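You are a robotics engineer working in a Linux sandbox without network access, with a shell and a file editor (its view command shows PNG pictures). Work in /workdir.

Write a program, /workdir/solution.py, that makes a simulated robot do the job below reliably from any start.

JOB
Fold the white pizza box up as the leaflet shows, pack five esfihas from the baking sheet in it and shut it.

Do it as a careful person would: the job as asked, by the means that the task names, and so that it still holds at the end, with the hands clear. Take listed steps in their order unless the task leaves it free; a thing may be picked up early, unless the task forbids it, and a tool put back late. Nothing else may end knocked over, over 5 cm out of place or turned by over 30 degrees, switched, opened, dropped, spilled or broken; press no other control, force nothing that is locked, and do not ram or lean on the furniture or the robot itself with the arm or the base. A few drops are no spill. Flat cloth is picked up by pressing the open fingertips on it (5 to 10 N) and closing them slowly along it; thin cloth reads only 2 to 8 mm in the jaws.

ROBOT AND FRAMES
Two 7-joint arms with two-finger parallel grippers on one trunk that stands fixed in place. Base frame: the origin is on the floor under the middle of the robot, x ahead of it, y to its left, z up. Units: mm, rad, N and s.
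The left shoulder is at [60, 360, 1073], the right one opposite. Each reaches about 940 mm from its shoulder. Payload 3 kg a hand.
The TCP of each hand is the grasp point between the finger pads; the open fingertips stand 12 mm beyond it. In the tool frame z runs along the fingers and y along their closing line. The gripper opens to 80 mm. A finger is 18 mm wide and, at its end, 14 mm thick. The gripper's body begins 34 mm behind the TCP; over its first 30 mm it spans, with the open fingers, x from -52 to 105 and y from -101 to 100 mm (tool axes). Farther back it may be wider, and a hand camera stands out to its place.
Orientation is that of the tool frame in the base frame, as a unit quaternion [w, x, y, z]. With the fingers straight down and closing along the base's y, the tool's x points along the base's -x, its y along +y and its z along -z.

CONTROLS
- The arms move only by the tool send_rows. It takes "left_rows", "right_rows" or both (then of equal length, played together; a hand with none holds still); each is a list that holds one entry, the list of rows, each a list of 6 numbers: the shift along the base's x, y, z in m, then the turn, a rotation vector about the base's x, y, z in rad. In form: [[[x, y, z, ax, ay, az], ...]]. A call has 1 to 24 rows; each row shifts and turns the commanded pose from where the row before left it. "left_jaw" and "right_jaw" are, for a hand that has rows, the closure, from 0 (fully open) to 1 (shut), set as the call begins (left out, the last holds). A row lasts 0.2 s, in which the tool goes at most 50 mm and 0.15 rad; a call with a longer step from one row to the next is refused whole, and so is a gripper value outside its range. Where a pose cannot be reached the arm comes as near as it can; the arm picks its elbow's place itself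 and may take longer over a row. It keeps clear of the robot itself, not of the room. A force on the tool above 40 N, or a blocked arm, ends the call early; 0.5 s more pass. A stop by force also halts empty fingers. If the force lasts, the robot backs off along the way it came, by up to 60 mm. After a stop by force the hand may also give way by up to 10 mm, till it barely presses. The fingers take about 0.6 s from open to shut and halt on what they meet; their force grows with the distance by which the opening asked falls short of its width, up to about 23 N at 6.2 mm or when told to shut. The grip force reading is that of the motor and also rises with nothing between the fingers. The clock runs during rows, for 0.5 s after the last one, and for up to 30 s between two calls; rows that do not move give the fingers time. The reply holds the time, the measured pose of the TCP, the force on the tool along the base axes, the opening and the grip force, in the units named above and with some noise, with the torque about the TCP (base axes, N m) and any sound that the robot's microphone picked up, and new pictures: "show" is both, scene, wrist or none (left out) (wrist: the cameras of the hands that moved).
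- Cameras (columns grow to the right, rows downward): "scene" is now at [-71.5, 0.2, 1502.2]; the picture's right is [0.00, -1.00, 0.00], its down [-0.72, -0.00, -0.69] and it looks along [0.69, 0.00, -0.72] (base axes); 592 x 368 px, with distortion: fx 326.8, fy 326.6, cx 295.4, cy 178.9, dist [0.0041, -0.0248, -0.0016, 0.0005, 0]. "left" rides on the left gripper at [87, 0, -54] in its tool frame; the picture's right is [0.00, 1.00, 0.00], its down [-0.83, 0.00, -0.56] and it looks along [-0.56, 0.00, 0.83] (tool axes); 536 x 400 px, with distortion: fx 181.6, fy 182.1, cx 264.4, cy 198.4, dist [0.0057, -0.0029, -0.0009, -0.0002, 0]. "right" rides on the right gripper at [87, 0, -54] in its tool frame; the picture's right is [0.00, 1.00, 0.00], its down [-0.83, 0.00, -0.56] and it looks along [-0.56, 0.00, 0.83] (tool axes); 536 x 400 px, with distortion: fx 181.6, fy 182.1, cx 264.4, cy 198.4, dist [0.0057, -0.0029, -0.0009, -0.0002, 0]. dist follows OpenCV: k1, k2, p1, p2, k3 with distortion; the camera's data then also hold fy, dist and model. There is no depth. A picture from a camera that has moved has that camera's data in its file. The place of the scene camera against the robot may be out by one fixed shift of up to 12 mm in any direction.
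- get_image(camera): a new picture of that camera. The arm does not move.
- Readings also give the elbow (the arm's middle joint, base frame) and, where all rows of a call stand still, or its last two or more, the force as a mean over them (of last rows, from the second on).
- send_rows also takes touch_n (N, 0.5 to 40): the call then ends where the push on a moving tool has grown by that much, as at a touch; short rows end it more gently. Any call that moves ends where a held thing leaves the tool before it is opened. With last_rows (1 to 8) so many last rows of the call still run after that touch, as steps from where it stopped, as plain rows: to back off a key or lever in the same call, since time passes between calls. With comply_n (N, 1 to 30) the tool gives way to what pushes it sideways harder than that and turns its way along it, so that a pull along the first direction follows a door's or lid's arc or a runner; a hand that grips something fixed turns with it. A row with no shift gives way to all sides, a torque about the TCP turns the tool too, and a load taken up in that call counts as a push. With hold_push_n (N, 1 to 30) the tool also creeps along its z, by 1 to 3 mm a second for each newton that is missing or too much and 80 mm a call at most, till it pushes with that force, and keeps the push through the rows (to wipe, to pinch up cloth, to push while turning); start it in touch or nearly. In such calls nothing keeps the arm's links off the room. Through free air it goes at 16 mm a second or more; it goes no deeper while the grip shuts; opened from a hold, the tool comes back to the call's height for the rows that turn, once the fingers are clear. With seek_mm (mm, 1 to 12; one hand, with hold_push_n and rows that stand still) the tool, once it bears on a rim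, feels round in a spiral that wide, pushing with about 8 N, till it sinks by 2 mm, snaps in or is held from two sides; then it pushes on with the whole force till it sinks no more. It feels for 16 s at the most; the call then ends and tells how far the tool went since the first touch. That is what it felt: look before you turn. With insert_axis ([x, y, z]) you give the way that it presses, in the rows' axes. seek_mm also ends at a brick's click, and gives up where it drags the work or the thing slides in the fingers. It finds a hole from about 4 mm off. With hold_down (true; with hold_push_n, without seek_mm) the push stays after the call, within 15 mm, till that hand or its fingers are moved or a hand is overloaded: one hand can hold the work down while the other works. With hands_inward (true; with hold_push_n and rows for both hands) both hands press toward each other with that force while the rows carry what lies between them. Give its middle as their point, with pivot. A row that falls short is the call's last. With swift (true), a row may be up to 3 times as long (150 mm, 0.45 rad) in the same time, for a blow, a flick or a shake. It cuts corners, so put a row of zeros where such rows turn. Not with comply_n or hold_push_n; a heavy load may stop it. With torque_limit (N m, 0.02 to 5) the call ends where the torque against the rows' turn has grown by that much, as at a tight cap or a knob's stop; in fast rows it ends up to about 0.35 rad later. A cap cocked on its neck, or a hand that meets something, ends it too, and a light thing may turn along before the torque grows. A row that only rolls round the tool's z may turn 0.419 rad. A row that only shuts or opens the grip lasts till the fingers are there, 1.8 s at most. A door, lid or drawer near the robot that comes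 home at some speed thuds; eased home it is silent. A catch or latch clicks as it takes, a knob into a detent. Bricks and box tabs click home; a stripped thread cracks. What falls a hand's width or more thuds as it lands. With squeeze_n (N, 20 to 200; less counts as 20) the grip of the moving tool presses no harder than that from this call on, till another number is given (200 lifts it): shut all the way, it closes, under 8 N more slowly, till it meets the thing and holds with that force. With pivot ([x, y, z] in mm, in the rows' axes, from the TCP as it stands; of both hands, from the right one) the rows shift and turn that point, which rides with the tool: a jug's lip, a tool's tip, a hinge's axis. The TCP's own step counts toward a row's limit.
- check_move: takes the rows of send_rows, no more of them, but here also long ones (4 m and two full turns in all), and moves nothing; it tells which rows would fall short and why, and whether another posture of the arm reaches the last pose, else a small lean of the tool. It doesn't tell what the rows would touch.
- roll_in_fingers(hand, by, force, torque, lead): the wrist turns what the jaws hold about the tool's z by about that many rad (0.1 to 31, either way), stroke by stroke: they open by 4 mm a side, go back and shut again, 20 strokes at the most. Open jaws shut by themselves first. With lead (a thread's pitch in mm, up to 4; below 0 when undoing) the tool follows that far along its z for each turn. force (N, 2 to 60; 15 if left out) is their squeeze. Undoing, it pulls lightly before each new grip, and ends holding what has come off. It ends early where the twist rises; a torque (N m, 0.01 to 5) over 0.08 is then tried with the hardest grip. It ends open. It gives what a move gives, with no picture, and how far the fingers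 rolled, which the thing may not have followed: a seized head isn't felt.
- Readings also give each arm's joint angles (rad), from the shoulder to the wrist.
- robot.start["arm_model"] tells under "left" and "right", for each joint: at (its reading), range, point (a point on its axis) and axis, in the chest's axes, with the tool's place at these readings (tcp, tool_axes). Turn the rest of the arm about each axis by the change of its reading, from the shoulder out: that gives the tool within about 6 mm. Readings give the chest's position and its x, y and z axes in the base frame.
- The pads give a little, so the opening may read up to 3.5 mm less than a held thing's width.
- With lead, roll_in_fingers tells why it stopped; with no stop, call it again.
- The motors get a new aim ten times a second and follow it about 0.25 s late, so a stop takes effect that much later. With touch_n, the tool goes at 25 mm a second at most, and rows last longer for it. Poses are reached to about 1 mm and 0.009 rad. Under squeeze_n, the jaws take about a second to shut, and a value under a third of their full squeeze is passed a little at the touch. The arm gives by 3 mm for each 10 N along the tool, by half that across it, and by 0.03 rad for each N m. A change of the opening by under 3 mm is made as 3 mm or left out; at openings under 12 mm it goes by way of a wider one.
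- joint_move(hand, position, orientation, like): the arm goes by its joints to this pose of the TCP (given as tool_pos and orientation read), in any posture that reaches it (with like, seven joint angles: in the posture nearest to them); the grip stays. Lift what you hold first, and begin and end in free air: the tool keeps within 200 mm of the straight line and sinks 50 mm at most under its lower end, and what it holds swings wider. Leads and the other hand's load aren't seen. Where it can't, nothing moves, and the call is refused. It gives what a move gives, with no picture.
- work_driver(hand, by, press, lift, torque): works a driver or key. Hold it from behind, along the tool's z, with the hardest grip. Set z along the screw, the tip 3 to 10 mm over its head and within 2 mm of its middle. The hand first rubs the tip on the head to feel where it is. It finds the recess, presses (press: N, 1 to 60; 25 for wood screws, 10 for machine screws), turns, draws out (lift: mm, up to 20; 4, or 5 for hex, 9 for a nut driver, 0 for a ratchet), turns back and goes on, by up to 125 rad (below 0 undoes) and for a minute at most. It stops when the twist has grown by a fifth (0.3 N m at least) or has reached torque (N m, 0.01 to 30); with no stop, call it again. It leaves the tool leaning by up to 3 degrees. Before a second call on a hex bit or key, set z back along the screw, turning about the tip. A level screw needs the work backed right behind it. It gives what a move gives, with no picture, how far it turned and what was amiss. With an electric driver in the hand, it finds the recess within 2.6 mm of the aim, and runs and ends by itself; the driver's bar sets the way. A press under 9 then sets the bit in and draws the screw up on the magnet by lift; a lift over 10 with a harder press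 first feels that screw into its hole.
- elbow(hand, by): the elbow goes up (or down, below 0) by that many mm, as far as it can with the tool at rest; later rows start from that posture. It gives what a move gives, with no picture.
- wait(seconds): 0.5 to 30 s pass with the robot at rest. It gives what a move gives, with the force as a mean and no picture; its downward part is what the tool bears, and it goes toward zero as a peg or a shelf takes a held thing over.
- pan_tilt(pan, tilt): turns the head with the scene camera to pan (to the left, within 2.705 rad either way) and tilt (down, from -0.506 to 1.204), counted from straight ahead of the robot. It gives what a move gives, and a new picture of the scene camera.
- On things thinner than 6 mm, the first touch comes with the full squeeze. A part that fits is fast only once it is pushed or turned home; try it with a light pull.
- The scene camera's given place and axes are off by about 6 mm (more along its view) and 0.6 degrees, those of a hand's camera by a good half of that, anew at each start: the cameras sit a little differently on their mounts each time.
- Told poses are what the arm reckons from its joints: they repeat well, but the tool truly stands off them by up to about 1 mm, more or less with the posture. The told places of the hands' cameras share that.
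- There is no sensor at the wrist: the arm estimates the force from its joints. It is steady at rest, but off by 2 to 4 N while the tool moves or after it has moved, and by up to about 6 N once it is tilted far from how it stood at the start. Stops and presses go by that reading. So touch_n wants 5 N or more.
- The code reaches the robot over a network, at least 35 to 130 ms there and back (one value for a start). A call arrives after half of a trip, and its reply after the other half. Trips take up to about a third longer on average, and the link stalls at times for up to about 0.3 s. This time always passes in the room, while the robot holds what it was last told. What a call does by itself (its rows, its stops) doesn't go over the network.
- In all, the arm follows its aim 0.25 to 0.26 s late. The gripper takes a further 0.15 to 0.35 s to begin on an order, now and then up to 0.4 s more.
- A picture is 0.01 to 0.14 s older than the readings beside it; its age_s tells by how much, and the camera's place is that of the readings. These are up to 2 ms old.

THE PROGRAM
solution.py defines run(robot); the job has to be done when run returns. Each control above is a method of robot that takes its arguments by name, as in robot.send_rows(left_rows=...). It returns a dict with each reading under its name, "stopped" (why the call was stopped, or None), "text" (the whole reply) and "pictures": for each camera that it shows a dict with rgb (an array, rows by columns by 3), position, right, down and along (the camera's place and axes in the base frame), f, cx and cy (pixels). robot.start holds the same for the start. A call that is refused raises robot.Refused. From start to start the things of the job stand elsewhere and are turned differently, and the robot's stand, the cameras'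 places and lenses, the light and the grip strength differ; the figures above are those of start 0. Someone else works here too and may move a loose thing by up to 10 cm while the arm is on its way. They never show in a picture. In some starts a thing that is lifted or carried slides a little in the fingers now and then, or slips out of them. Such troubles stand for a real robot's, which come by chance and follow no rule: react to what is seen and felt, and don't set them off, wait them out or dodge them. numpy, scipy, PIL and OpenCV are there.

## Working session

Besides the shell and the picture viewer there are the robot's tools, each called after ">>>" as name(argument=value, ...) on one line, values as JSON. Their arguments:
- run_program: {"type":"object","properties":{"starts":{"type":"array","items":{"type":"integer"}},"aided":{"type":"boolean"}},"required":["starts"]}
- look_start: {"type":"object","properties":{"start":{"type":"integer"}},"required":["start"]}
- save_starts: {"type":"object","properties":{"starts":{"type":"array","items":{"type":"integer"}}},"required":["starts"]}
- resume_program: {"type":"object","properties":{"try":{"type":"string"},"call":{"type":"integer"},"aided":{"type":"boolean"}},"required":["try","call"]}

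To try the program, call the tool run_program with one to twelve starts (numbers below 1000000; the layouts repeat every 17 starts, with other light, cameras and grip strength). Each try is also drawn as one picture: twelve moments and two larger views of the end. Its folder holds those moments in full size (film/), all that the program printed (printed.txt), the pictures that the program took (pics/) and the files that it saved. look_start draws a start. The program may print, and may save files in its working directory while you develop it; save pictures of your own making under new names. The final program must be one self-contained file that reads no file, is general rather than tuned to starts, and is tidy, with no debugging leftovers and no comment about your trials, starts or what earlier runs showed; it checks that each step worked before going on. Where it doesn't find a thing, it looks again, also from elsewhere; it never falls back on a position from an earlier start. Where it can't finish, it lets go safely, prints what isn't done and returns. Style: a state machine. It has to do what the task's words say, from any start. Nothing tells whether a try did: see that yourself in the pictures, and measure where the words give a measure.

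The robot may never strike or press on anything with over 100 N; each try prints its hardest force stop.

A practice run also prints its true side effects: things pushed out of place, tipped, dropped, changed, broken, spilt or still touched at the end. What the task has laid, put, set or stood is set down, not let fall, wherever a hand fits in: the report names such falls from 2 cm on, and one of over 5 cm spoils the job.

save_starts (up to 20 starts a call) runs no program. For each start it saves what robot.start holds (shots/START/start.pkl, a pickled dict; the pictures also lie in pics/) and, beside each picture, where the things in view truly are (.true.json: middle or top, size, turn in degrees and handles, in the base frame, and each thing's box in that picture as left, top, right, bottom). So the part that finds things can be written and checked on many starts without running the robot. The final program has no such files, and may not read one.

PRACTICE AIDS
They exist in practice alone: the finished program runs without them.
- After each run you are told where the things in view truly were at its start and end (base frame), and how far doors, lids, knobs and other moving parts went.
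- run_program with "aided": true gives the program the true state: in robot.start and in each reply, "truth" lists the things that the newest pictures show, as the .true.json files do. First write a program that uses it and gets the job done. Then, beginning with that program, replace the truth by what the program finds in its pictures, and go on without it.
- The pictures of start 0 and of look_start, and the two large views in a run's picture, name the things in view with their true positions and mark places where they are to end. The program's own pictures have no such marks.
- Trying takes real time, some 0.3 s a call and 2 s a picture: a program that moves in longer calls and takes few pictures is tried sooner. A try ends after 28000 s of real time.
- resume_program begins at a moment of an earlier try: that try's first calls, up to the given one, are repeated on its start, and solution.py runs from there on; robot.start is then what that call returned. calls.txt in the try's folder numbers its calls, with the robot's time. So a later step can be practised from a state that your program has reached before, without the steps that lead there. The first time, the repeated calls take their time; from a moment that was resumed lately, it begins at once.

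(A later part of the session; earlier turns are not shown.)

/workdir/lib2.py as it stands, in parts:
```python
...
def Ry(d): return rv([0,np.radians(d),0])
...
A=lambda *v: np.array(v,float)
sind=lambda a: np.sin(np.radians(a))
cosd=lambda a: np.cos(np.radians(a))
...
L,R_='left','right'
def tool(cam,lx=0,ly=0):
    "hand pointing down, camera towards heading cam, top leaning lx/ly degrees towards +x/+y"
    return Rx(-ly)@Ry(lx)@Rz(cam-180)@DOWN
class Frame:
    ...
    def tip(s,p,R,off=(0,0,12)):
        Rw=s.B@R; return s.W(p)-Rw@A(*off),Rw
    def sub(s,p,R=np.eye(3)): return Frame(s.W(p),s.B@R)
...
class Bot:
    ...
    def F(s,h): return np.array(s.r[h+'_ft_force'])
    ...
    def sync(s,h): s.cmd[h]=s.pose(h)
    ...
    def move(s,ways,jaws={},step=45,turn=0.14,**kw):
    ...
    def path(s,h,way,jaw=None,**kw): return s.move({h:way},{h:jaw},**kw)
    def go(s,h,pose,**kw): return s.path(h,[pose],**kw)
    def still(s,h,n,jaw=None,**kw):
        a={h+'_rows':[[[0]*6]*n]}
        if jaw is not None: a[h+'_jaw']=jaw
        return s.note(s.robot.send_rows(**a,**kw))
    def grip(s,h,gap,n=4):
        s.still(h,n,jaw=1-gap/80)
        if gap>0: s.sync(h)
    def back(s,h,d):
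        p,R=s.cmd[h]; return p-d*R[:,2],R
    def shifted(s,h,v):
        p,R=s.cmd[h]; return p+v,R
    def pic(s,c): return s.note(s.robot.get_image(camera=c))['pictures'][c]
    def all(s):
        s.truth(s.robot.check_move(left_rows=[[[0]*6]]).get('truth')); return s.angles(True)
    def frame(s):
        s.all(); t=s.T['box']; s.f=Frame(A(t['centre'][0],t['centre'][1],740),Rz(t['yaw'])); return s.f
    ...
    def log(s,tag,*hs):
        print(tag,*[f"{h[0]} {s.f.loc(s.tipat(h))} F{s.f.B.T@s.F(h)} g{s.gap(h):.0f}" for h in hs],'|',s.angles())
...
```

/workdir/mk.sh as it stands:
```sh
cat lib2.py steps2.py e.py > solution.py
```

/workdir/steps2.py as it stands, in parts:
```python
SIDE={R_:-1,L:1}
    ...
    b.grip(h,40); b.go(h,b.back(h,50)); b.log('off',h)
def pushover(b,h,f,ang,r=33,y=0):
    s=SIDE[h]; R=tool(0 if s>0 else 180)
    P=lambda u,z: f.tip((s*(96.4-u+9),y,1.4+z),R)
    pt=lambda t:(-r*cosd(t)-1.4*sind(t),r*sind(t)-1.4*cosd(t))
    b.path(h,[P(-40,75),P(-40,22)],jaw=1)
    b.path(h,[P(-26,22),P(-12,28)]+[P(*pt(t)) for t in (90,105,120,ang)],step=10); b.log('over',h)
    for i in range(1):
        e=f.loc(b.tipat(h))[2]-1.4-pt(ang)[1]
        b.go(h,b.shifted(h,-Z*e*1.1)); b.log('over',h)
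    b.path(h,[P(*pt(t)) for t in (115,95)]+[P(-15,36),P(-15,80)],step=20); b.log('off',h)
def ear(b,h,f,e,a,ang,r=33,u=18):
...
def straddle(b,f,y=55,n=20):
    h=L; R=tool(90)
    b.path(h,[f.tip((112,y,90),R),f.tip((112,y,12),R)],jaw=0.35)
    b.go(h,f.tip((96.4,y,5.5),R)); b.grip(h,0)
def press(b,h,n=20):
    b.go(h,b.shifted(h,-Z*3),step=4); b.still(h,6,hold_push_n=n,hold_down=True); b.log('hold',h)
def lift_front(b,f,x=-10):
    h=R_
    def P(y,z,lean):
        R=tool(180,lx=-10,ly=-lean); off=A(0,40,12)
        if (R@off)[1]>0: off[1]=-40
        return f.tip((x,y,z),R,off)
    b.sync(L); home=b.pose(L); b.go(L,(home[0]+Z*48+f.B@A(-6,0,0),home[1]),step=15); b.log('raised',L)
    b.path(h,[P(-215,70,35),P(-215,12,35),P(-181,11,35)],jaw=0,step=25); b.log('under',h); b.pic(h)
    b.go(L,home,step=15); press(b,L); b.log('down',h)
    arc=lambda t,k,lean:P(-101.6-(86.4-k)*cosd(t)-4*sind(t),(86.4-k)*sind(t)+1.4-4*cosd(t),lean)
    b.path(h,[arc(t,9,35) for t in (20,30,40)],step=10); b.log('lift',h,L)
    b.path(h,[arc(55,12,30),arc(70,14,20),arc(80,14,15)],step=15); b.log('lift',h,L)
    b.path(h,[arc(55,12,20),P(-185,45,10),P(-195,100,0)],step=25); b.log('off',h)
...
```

View /workdir/tmp/m.png

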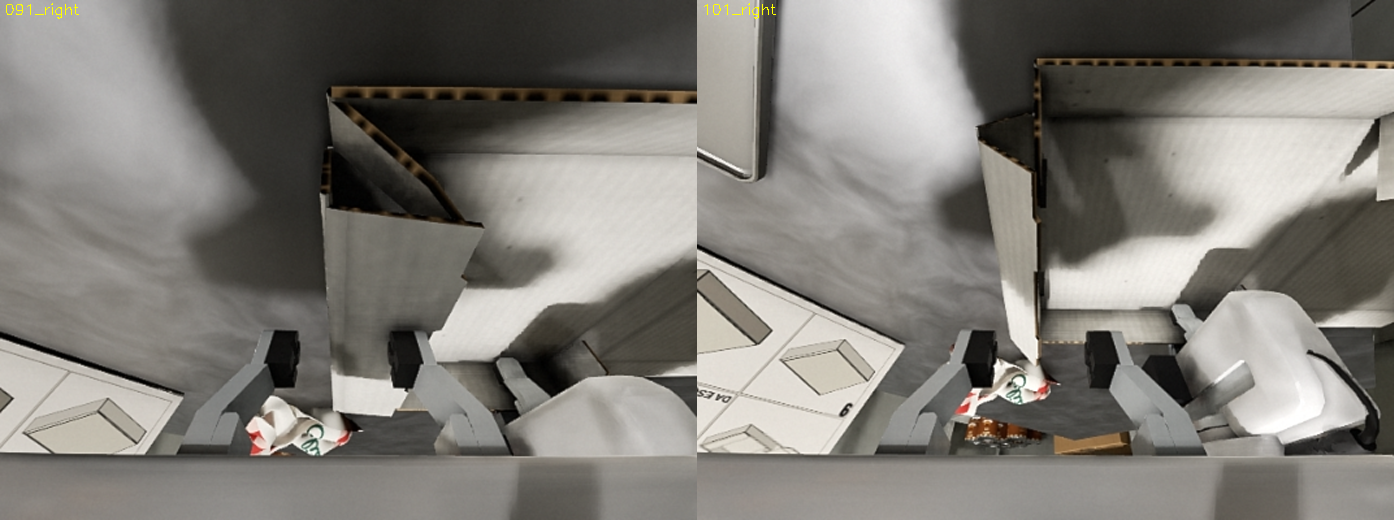

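```bash
cd /workdir
python3 - <<'E'
s=open('steps2.py').read()
i=s.index('def pushover'); j=s.index('def ear')
s=s[:i]+'''def pushover(b,h,f,r=33,y=-35):
    s=SIDE[h]; R=tool(0 if s>0 else 180)
    P=lambda u,z: f.tip((s*(96.4-u+9),y,1.4+z),R)
    pt=lambda t:(-r*cosd(t)-1.4*sind(t),r*sind(t)-1.4*cosd(t))
    b.path(h,[P(-40,75),P(-40,22)],jaw=1); F0=b.F(h)
    b.path(h,[P(-26,22),P(-12,28)]+[P(*pt(t)) for t in (90,105,120,135,142)],step=10); b.log('over',h)
    for i in range(4):
        Fz=(b.F(h)-F0)[2]
        if Fz>13: break
        b.go(h,b.shifted(h,-Z*min(3.5,(17-Fz)/2.8))); b.log('over',h)
    b.path(h,[P(*pt(t)) for t in (115,95)]+[P(-18,36),P(-18,80)],step=20); b.log('off',h)
def nudge(b,h,f,y=-35):
    s=SIDE[h]; R=tool(0 if s>0 else 180)
    P=lambda u,z: f.tip((s*(96.4-u+9),y,1.4+z),R)
    b.path(h,[P(-32,80),P(-32,26),P(-1,28),P(-25,28),P(-25,80)],step=20); b.log('nudge',h)
'''+s[j:]
i=s.index('def lift_front'); 
s=s[:i]+'''def front_pose(f,fw,th,rt,x,back=0,skew=0,dz=0):
    "R holding the inner wall at th degrees while the front wall stands at fw"
    O=A(x,-101.6-47.8*cosd(fw),1.4+47.8*sind(fw)+dz); d=A(0,-cosd(th),sind(th))
    return f.tip(O+d*(rt+back),tool(180,lx=-skew,ly=-(90-th)))
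def tilted(f,t):
    "box frame with the far hinge lifted straight up and the near one on the table"
    return f.sub((96.4,0,192.8*sind(t)),Ry(-t)).sub((-96.4,0,0))
def crease_front(b,f,x=-5,T=32):
    h=R_; home=f.tip((96.4,55,5.5),tool(90))
    b.go(L,b.shifted(L,Z*12)); b.sync(L)
    up=lambda t:(home[0]+Z*192.8*sind(t),home[1])
    b.go(L,up(T),step=20); b.log('raised',L); g=tilted(f,T)
    b.path(h,[front_pose(g,0,70,14,x,110),front_pose(g.sub((0,-45,0)),0,50,14,x),front_pose(g,0,50,14,x)],jaw=0.2,step=30); b.log('at',h); b.pic(h)
    b.grip(h,0,5); b.log('shut',h,L)
    st=[(T*.66,62),(T*.33,74),(0,85)]
    b.move({L:[up(t) for t,a in st],h:[front_pose(tilted(f,t),0,a,17,x,dz=2) for t,a in st]},step=15); press(b,L); b.log('flat',h)
    b.go(h,front_pose(f,0,105,17,x)); b.log('twist',h)
    b.path(h,[front_pose(f,fw,100,17,x) for fw in (15,30,45,60)],step=12); b.log('front',h)
    b.go(h,front_pose(f,35,80,17,x),step=12); b.grip(h,40); b.go(h,b.back(h,50)); b.log('off',h)
def roll_front(b,f,x=-25):
    h=R_; R=tool(180,lx=-8); G=40
    P=lambda y,z,g=G: f.tip((x,y-g/2-13.3,z),R)
    b.path(h,[P(-175,100),P(-175,46)],jaw=1-G/80)
    b.path(h,[P(-150,48),P(-120,58)],step=12); b.log('up',h)
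    b.path(h,[P(-95,62)],step=10); b.log('sweep',h)
    b.path(h,[P(-75,59)],step=10); b.log('sweep',h)
    b.path(h,[P(-61,50)],step=10); b.log('sweep',h); b.pic(h)
    b.go(h,P(-61,42),step=6); b.log('down',h)
    b.go(h,P(-62,34),step=6); b.log('down',h)
    for g,z in ((30,27),(20,18)):
        b.go(h,f.tip((x,-104+g/2-(g-20)*.25,z),R),jaw=1-g/80,step=6); b.log('down',h)
    b.go(h,f.tip((x,-98.3,14),R),jaw=1,step=6); b.still(h,4); b.log('shut',h)
    b.grip(h,40); b.go(h,b.shifted(h,Z*70)); b.log('off',h)
'''
open('steps2.py','w').write(s)
E
cat > e.py <<'E'
def run(robot):
    b=Bot(robot); f=b.frame()
    straddle(b,f); press(b,L)
    b.grip(R_,40); b.go(R_,b.back(R_,50))
    f=b.frame(); pushover(b,R_,f); ear(b,R_,f,1,70,168); ear(b,R_,f,-1,70,168); nudge(b,R_,f)
    f=b.frame(); crease_front(b,f); f=b.frame()
    roll_front(b,f)
    print(b.all()); b.pic(R_)
E
./mk.sh
```

```text
(no output)
```

>>> resume_program(try="041_start13", call=31, aided=true)

```text
start 13: the program ran to its end; ended at 134 s after 53 calls; force stops 3, the hardest at 44 N; side effects: esfiha box right side is still touched; picture: runs/044_start13/film.png
truly, at the start (base frame, mm): white pizza box middle [590.0, 247.0, 741.0], turned -6.0 degrees; esfiha middle [684.0, -195.0, 753.0], turned 75.0 degrees; white pizza box inside top [590.0, 249.0, 743.0], turned -6.0 degrees; esfiha middle [604.0, -242.0, 753.0], turned 5.0 degrees; esfiha middle [589.0, -78.0, 753.0], turned -75.0 degrees; esfiha middle [596.0, -160.0, 753.0], turned 145.0 degrees; esfiha middle [676.0, -110.0, 753.0], turned -145.0 degrees; white pizza box back wall middle [603.0, 369.0, 741.0], turned to -0.0 degrees (shut 90.0, open 0.0); white pizza box left side middle [473.0, 260.0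, 741.0], turned to 0.0 degrees (shut 90.0, open 0.0); baking sheet middle [638.0, -156.0, 745.0], turned 5.0 degrees; white pizza box right side middle [706.0, 234.0, 741.0], turned to 0.0 degrees (shut 90.0, open 0.0); white pizza box left back ear middle [487.0, 381.0, 741.0], turned to 0.0 degrees (shut 90.0, open 0.0); white pizza box front wall middle [576.0, 126.0, 741.0], turned to -0.0 degrees (shut 90.0, open 0.0); white pizza box right back ear middle [719.0, 355.0, 741.0], turned to 0.0 degrees (shut 90.0, open 0.0); white pizza box wall top middle [573.0, 102.0, 741.0], turned to 0.0 degrees (shut 90.0, open 0.0); white pizza box left front ear middle [460.0, 137.0, 741.0], turned to 0.0 degrees (shut 90.0, open 0.0)
truly, at the end (base frame, mm): white pizza box middle [542.0, 229.0, 741.0], turned 44.0 degrees; esfiha middle [684.0, -195.0, 753.0], turned 75.0 degrees; white pizza box inside top [541.0, 230.0, 743.0], turned 44.0 degrees; esfiha middle [604.0, -242.0, 753.0], turned 5.0 degrees; esfiha middle [589.0, -78.0, 753.0], turned -75.0 degrees; esfiha middle [596.0, -160.0, 753.0], turned 145.0 degrees; esfiha middle [676.0, -110.0, 753.0], turned -145.0 degrees; white pizza box right back ear middle [526.0, 352.0, 762.0], turned to 85.4 degrees (shut 90.0, open 0.0); white pizza box right side middle [612.0, 296.0, 762.0], turned to 89.4 degrees (shut 90.0, open 0.0); white pizza box inner wall middle [628.0, 139.0, 798.0], turned to 50.4 degrees (shut 90.0, open 0.0); white pizza box wall top middle [631.0, 136.0, 776.0], turned to 5.8 degrees (shut 90.0, open 0.0); white pizza box left front ear middle [556.0, 104.0, 768.0], turned to 86.8 degrees (shut 90.0, open 0.0); white pizza box front wall middle [621.0, 146.0, 758.0], turned to 51.2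 degrees (shut 90.0, open 0.0); white pizza box back wall middle [457.0, 318.0, 742.0], turned to 0.0 degrees (shut 90.0, open 0.0); white pizza box right front ear middle [662.0, 206.0, 762.0], turned to 86.5 degrees (shut 90.0, open 0.0); white pizza box left side middle [469.0, 159.0, 762.0], turned to 76.0 degrees (shut 90.0, open 0.0)
truly, parts that move: white pizza box back wall turns from 90 (shut) to 0 (open) degrees: -0 at the start, -3.1 to 0.9 on the way, 0 at the end; white pizza box left side turns from 90 (shut) to 0 (open) degrees: 0 at the start, 0 to 140.1 on the way, 76 at the end; white pizza box right side turns from 90 (shut) to 0 (open) degrees: 0 at the start, 0 to 89.9 on the way, 89.4 at the end; white pizza box left back ear turns from 90 (shut) to 0 (open) degrees: 0 at the start, -7.1 to 170.5 on the way, 86.7 at the end; white pizza box front wall turns from 90 (shut) to 0 (open) degrees: -0 at the start, -0 to 91.4 on the way, 51.2 at the end; white pizza box right back ear turns from 90 (shut) to 0 (open) degrees: 0 at the start, 0 to 168.9 on the way, 85.4 at the end; white pizza box wall top turns from 90 (shut) to 0 (open) degrees: 0 at the start, 0 to 17.3 on the way, 5.8 at the end; white pizza box left front ear turns from 90 (shut) to 0 (open) degrees: 0 at the start, -7 to 170 on the way, 86.8 at the end
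9.7] F[2.2 1.1 1.5] g0 | LS=67 LBE=88 box 544 228 741 y46 t0
ear r [-84.7 -67.4  23. ] F[-1.1  0.6  3.8] g0 | LS=70 LFE=170 box 539 230 741 y44 t0
off r [-90.1 -81.   78.6] F[-0.1 -0.2  1.5] g0 | LS=67 LFE=87 box 539 230 741 y44 t0
nudge r [-130.6  -33.4   79.2] F[1.6 1.  2.7] g0 | LS=76 box 539 229 741 y44 t0
raised l [ 96.5  55.4 107.7] F[-0.7 -0.4 -1. ] g3 | RS=58 BW=-2 box 549 240 793 y44 t32
at r [   3.9 -157.6   56.3] F[-1.  -0.8  1. ] g64 | box 549 239 793 y44 t32
shut r [   4.6 -154.3   57.3] F[0.6 4.  6.6] g3 l [ 95.4  54.6 107.6] F[-1.2 -3.4 -1.8] g3 | FW=2 WT=17 IW=29 box 549 238 793 y44 t32
hold l [96.2 54.5  5.1] F[-7.5  3.  22.4] g3 | RS=89 FW=8 IW=60 BW=0 box 539 229 741 y44 t0
flat r [  -5.4 -149.7   17.9] F[ 2.4 -1.1  4.9] g3 | box 539 229 741 y44 t0
twist r [  -5.9 -146.8   15.7] F[ 2.1 -4.7  4.8] g3 | FW=5 IW=83 box 539 229 741 y44 t0
front r [  -5.4 -121.7   55.6] F[ 4.1 -1.6 -2.7] g3 | RFE=88 FW=61 WT=6 IW=31 box 539 229 744 y43 t1
off r [  -5.6 -151.7   91.6] F[ 0.  -0.1 -0.4] g40 | RFE=85 FW=28 IW=33 box 540 228 741 y44 t0
up r [ -25.3 -158.2   58.3] F[ 0.8 -3.   3.6] g39 | FW=45 WT=11 IW=62 box 540 228 741 y44 t0
sweep r [ -25.3 -132.6   61.5] F[ 2.6 -1.9  3.8] g39 | RFE=88 FW=68 WT=12 IW=65 box 540 228 741 y44 t0
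sweep r [ -25.6 -112.8   58.1] F[ 1.8 -3.1  4.3] g39 | LFE=90 FW=89 IW=62 box 540 228 741 y44 t0
sweep r [-25.1 -99.9  51.5] F[-0.9 -3.9  6.3] g39 | RFE=98 LFE=93 FW=91 WT=16 IW=74 box 540 228 741 y44 t0
down r [-25.  -99.6  49.5] F[-4.5 -3.8 17.1] g39 | RFE=105 IW=79 box 540 229 741 y44 t0
  SHORT right [ 3.  -3.3 13. ] 1 
down r [-25.1 -99.6  47. ] F[-7.4 -2.7 28.3] g39 | IW=86 box 540 229 741 y44 t0
  STOP stopped in row 3 (right hand): the force on the tool passed its limit at 44 N (the readings are from after the stop); th
down r [-23.6 -95.7  48.2] F[ 0.3 -0.3  7.8] g30 | RFE=91 IW=84 box 541 229 741 y44 t0
  STOP stopped in row 6 (right hand): the force on the tool passed its limit at 41 N (the readings are from after the stop); th
down r [-22.1 -92.1  46.9] F[ 0.1 -1.5  9.3] g21 | LS=78 WT=13 IW=90 box 542 230 741 y44 t0
  STOP stopped in row 5 (right hand): the force on the tool passed its limit at 44 N (the readings are from after the stop); th
shut r [-20.5 -94.5  49.9] F[ 1.   1.3 10. ] g15 | LFE=90 FW=89 IW=84 box 542 230 741 y44 t0
off r [-21.4 -95.6 115.7] F[0.6 0.2 1.4] g40 | LS=76 RFE=86 LFE=87 FW=51 WT=6 IW=50 box 542 229 741 y44 t0
LS=76 RFE=86 RS=89 LFE=87 FW=51 WT=6 IW=50 RBE=85 box 542 229 741 y44 t0
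```

```bash
cd /workdir; ls; cat mk.sh; wc -l lib2.py steps2.py e.py
```

```text
__pycache__
e.py
ik.py
lib.py
lib2.py
mk.sh
mont.py
pics
runs
shots
solution.py
start0
steps.py
steps2.py
tmp
vis.py
cat lib2.py steps2.py e.py > solution.py
   99 lib2.py
   86 steps2.py
    8 e.py
  193 total
```

```bash
cd /workdir; cat lib2.py; cat steps2.py; cat e.py
```

```text
import numpy as np
from scipy.spatial.transform import Rotation as Rot
np.set_printoptions(precision=1,suppress=True,linewidth=200)
def q2R(q): return Rot.from_quat([q[1],q[2],q[3],q[0]]).as_matrix()
DOWN=np.diag([-1.,1,-1])
def rv(v): return Rot.from_rotvec(v).as_matrix()
def vr(R): return Rot.from_matrix(R).as_rotvec()
def Rx(d): return rv([np.radians(d),0,0])
def Ry(d): return rv([0,np.radians(d),0])
def Rz(d): return rv([0,0,np.radians(d)])
A=lambda *v: np.array(v,float)
sind=lambda a: np.sin(np.radians(a))
cosd=lambda a: np.cos(np.radians(a))
X,Y,Z=np.eye(3)
L,R_='left','right'
def tool(cam,lx=0,ly=0):
    "hand pointing down, camera towards heading cam, top leaning lx/ly degrees towards +x/+y"
    return Rx(-ly)@Ry(lx)@Rz(cam-180)@DOWN
class Frame:
    def __init__(s,c,B): s.c,s.B=np.array(c,float),B
    def W(s,p): return s.c+s.B@np.asarray(p,float)
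    def loc(s,p): return s.B.T@(np.asarray(p)-s.c)
    def tip(s,p,R,off=(0,0,12)):
        Rw=s.B@R; return s.W(p)-Rw@A(*off),Rw
    def sub(s,p,R=np.eye(3)): return Frame(s.W(p),s.B@R)
SHORTN={'left side':'LS','right side':'RS','left front ear':'LFE','right front ear':'RFE','left back ear':'LBE','right back ear':'RBE','front wall':'FW','wall top':'WT','inner wall':'IW','back wall':'BW','lid':'LID','left lid wing':'LW','right lid wing':'RW','lid flap':'FL'}
class Bot:
    def __init__(s,robot):
        s.robot=robot; s.r={}; s.T={}; s.fresh=set(); s.note(robot.start); s.f=None; s.last={}
        if 'left_tool_pos' not in s.r: s.note(robot.wait(seconds=0.5))
        s.cmd={h:s.pose(h) for h in('left','right')}
    def truth(s,tr):
        for t in tr or []:
            k=t['name'].replace('white pizza box','').strip() or 'box'; s.T[k]=t; s.fresh.add(k)
    def note(s,r):
        s.r={**s.r,**r}
        if r.get('truth'): s.fresh=set(); s.truth(r['truth'])
        return r
    def pose(s,h): return np.array(s.r[h+'_tool_pos']),q2R(s.r[h+'_orientation'])
    def F(s,h): return np.array(s.r[h+'_ft_force'])
    def gap(s,h): return s.r[h+'_finger_gap']
    def sync(s,h): s.cmd[h]=s.pose(h)
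    def angles(s,every=False):
        out=[]
        for k,t in s.T.items():
            if 'now' in t and k in s.fresh and (abs(t['now']-s.last.get(k,0))>1.5 or every and abs(t['now'])>1):
                out.append(f"{SHORTN.get(k,k)}={t['now']:.0f}"); s.last[k]=t['now']
        if 'box' in s.fresh:
            t=s.T['box']; out.append("box %d %d %d y%d t%d"%(*t['centre'],t['yaw'],t['tilt']))
        return ' '.join(out)
    def move(s,ways,jaws={},step=45,turn=0.14,**kw):
        rows={h:[] for h in ways}; cur={h:s.cmd[h] for h in ways}
        for i in range(len(next(iter(ways.values())))):
            d={h:(ways[h][i][0]-cur[h][0],vr(ways[h][i][1]@cur[h][1].T)) for h in ways}
            n=int(max(1,*[np.ceil(max(np.linalg.norm(a)/step,np.linalg.norm(w)/turn)) for a,w in d.values()]))
            for h,(a,w) in d.items(): rows[h]+=[list(a/n/1000)+list(w/n)]*n; cur[h]=ways[h][i]
        for i in range(0,len(next(iter(rows.values()))),24):
            a={h+'_rows':[rows[h][i:i+24]] for h in ways}; a.update({h+'_jaw':j for h,j in jaws.items() if j is not None})
            s.note(s.robot.send_rows(**a,**kw))
            if s.r['stopped']:
                if 'touch_n' not in kw: print('  STOP',s.r['stopped'][:120])
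                for h in ways: s.sync(h)
                return False
        ok=True
        for h in ways:
            s.cmd[h]=cur[h]; e=s.pose(h)[0]-cur[h][0]; w=np.degrees(np.linalg.norm(vr(s.pose(h)[1]@cur[h][1].T)))
            if (np.linalg.norm(e)>12 or w>6) and 'hold_push_n' not in kw:
                print('  SHORT',h,e,round(w),s.r['text'].split('time_s')[0][:160]); s.sync(h); ok=False
        snd=[l for l in s.r['text'].split('\n') if 'sound' in l.lower() or 'heard' in l.lower()]
        if snd: print('  ',snd)
        return ok
    def path(s,h,way,jaw=None,**kw): return s.move({h:way},{h:jaw},**kw)
    def go(s,h,pose,**kw): return s.path(h,[pose],**kw)
    def still(s,h,n,jaw=None,**kw):
        a={h+'_rows':[[[0]*6]*n]}
        if jaw is not None: a[h+'_jaw']=jaw
        return s.note(s.robot.send_rows(**a,**kw))
    def grip(s,h,gap,n=4):
        s.still(h,n,jaw=1-gap/80)
        if gap>0: s.sync(h)
    def back(s,h,d):
        p,R=s.cmd[h]; return p-d*R[:,2],R
    def shifted(s,h,v):
        p,R=s.cmd[h]; return p+v,R
    def pic(s,c): return s.note(s.robot.get_image(camera=c))['pictures'][c]
    def all(s):
        s.truth(s.robot.check_move(left_rows=[[[0]*6]]).get('truth')); return s.angles(True)
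    def frame(s):
        s.all(); t=s.T['box']; s.f=Frame(A(t['centre'][0],t['centre'][1],740),Rz(t['yaw'])); return s.f
    def tipat(s,h,off=(0,0,12)):
        p,R=s.pose(h); return p+R@A(*off)
    def log(s,tag,*hs):
        print(tag,*[f"{h[0]} {s.f.loc(s.tipat(h))} F{s.f.B.T@s.F(h)} g{s.gap(h):.0f}" for h in hs],'|',s.angles())
    def hold(s,h,f,p,R,n=20,jaw=0):
        s.path(h,[f.tip((*p,80),R),f.tip((*p,10),R)],jaw=jaw)
        s.go(h,f.tip((*p,-4),R),touch_n=6,step=4)
        s.still(h,8,hold_push_n=n,hold_down=True)
    def unhold(s,h,dz=70):
        s.sync(h); s.go(h,s.shifted(h,Z*dz),step=25); s.sync(h)
SIDE={R_:-1,L:1}
def gt(f,h,th,rt,y=0,back=0):
    "pose of hand h holding its side wall at th degrees"
    s=SIDE[h]
    return f.tip(A(s*(96.4+(rt+back)*cosd(th)),y,1.4+(rt+back)*sind(th)),tool(90*s,lx=s*(90-th)))
def between(f,g,k):
    return Frame(f.c+(g.c-f.c)*k,rv(vr(g.B@f.B.T)*k)@f.B)
def near_side(b,f,work):
    h=R_
    b.path(h,[gt(f,h,60,12,back=100),gt(f,h,35,12,back=55)],jaw=0.1)
    b.go(h,gt(f,h,35,12)); b.grip(h,0,5); b.log('shut',h)
    g=f.sub((40,0,3))
    b.path(h,[gt(g,h,t,17) for t in (50,80,100,118,90,58,42)],step=20,turn=0.12); b.log('gt',h)
    up=g.sub((0,0,77)); air=work.sub((0,0,80))
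    b.path(h,[gt(between(up,air,k),h,t,17) for k,t in ((0,38),(.25,34),(.5,30),(.75,30),(1,30))],step=25); b.f=work; b.log('air',h)
def far_side(b,f):
    h=L; air=f.sub((0,0,80))
    b.path(h,[gt(air.sub((50,0,0)),h,70,12,back=90),gt(air.sub((50,0,0)),h,42,12)],jaw=0)
    b.go(h,gt(air,h,42,12)); b.log('at',h); b.pic(L); b.grip(h,0,5); b.log('shut',h,R_)
    st=[(60,50),(30,65),(3,80),(3,100),(3,120),(3,90),(1,62)]
    b.move({h:[gt(f.sub((0,0,z)),h,t,15) for z,t in st],R_:[gt(f.sub((0,0,z)),R_,30+(80-z)/3,17) for z,t in st]},step=20,turn=0.12); b.log('gt',h,R_)
    b.grip(h,40); b.go(h,b.back(h,50)); b.log('off',h)
def pushover(b,h,f,r=33,y=-35):
    s=SIDE[h]; R=tool(0 if s>0 else 180)
    P=lambda u,z: f.tip((s*(96.4-u+9),y,1.4+z),R)
    pt=lambda t:(-r*cosd(t)-1.4*sind(t),r*sind(t)-1.4*cosd(t))
    b.path(h,[P(-40,75),P(-40,22)],jaw=1); F0=b.F(h)
    b.path(h,[P(-26,22),P(-12,28)]+[P(*pt(t)) for t in (90,105,120,135,142)],step=10); b.log('over',h)
    for i in range(4):
        Fz=(b.F(h)-F0)[2]
        if Fz>13: break
        b.go(h,b.shifted(h,-Z*min(3.5,(17-Fz)/2.8))); b.log('over',h)
    b.path(h,[P(*pt(t)) for t in (115,95)]+[P(-18,36),P(-18,80)],step=20); b.log('off',h)
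def nudge(b,h,f,y=-35):
    s=SIDE[h]; R=tool(0 if s>0 else 180)
    P=lambda u,z: f.tip((s*(96.4-u+9),y,1.4+z),R)
    b.path(h,[P(-32,80),P(-32,26),P(-1,28),P(-25,28),P(-25,80)],step=20); b.log('nudge',h)
def ear(b,h,f,e,a,ang,r=33,u=18):
    "fold the ear at end e (+1 back, -1 front) of hand h's side, which stands at a degrees"
    s=SIDE[h]; g=f.sub((s*96.4,e*98.3,1.4),Ry(s*(90-a))); R=tool(0 if s>0 else 180)
    def P(t,gap=0,up=0):
        d=A(-s*sind(t),e*cosd(t),0); n=A(s*cosd(t),e*sind(t),0)
        return g.tip(r*d+n*(1.35+gap+9*abs(n[0])+13.3*abs(n[1]))+Z*(u+up),R)
    b.path(h,[P(0,12,55),P(0,12,9)],jaw=1)
    b.path(h,[P(t,0,5*(t<40)) for t in np.linspace(15,ang,7)],step=15); b.log('ear',h)
    b.path(h,[P(ang-25),P(ang-25,0,55)],step=25); b.log('off',h)

def straddle(b,f,y=55,n=20):
    h=L; R=tool(90)
    b.path(h,[f.tip((112,y,90),R),f.tip((112,y,12),R)],jaw=0.35)
    b.go(h,f.tip((96.4,y,5.5),R)); b.grip(h,0)
def press(b,h,n=20):
    b.go(h,b.shifted(h,-Z*3),step=4); b.still(h,6,hold_push_n=n,hold_down=True); b.log('hold',h)
def front_pose(f,fw,th,rt,x,back=0,skew=0,dz=0):
    "R holding the inner wall at th degrees while the front wall stands at fw"
    O=A(x,-101.6-47.8*cosd(fw),1.4+47.8*sind(fw)+dz); d=A(0,-cosd(th),sind(th))
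    return f.tip(O+d*(rt+back),tool(180,lx=-skew,ly=-(90-th)))
def tilted(f,t):
    "box frame with the far hinge lifted straight up and the near one on the table"
    return f.sub((96.4,0,192.8*sind(t)),Ry(-t)).sub((-96.4,0,0))
def crease_front(b,f,x=-5,T=32):
    h=R_; home=f.tip((96.4,55,5.5),tool(90))
    b.go(L,b.shifted(L,Z*12)); b.sync(L)
    up=lambda t:(home[0]+Z*192.8*sind(t),home[1])
    b.go(L,up(T),step=20); b.log('raised',L); g=tilted(f,T)
    b.path(h,[front_pose(g,0,70,14,x,110),front_pose(g.sub((0,-45,0)),0,50,14,x),front_pose(g,0,50,14,x)],jaw=0.2,step=30); b.log('at',h); b.pic(h)
    b.grip(h,0,5); b.log('shut',h,L)
    st=[(T*.66,62),(T*.33,74),(0,85)]
    b.move({L:[up(t) for t,a in st],h:[front_pose(tilted(f,t),0,a,17,x,dz=2) for t,a in st]},step=15); press(b,L); b.log('flat',h)
    b.go(h,front_pose(f,0,105,17,x)); b.log('twist',h)
    b.path(h,[front_pose(f,fw,100,17,x) for fw in (15,30,45,60)],step=12); b.log('front',h)
    b.go(h,front_pose(f,35,80,17,x),step=12); b.grip(h,40); b.go(h,b.back(h,50)); b.log('off',h)
def roll_front(b,f,x=-25):
    h=R_; R=tool(180,lx=-8); G=40
    P=lambda y,z,g=G: f.tip((x,y-g/2-13.3,z),R)
    b.path(h,[P(-175,100),P(-175,46)],jaw=1-G/80)
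    b.path(h,[P(-150,48),P(-120,58)],step=12); b.log('up',h)
    b.path(h,[P(-95,62)],step=10); b.log('sweep',h)
    b.path(h,[P(-75,59)],step=10); b.log('sweep',h)
    b.path(h,[P(-61,50)],step=10); b.log('sweep',h); b.pic(h)
    b.go(h,P(-61,42),step=6); b.log('down',h)
    b.go(h,P(-62,34),step=6); b.log('down',h)
    for g,z in ((30,27),(20,18)):
        b.go(h,f.tip((x,-104+g/2-(g-20)*.25,z),R),jaw=1-g/80,step=6); b.log('down',h)
    b.go(h,f.tip((x,-98.3,14),R),jaw=1,step=6); b.still(h,4); b.log('shut',h)
    b.grip(h,40); b.go(h,b.shifted(h,Z*70)); b.log('off',h)
def run(robot):
    b=Bot(robot); f=b.frame()
    straddle(b,f); press(b,L)
    b.grip(R_,40); b.go(R_,b.back(R_,50))
    f=b.frame(); pushover(b,R_,f); ear(b,R_,f,1,70,168); ear(b,R_,f,-1,70,168); nudge(b,R_,f)
    f=b.frame(); crease_front(b,f); f=b.frame()
    roll_front(b,f)
    print(b.all()); b.pic(R_)
```

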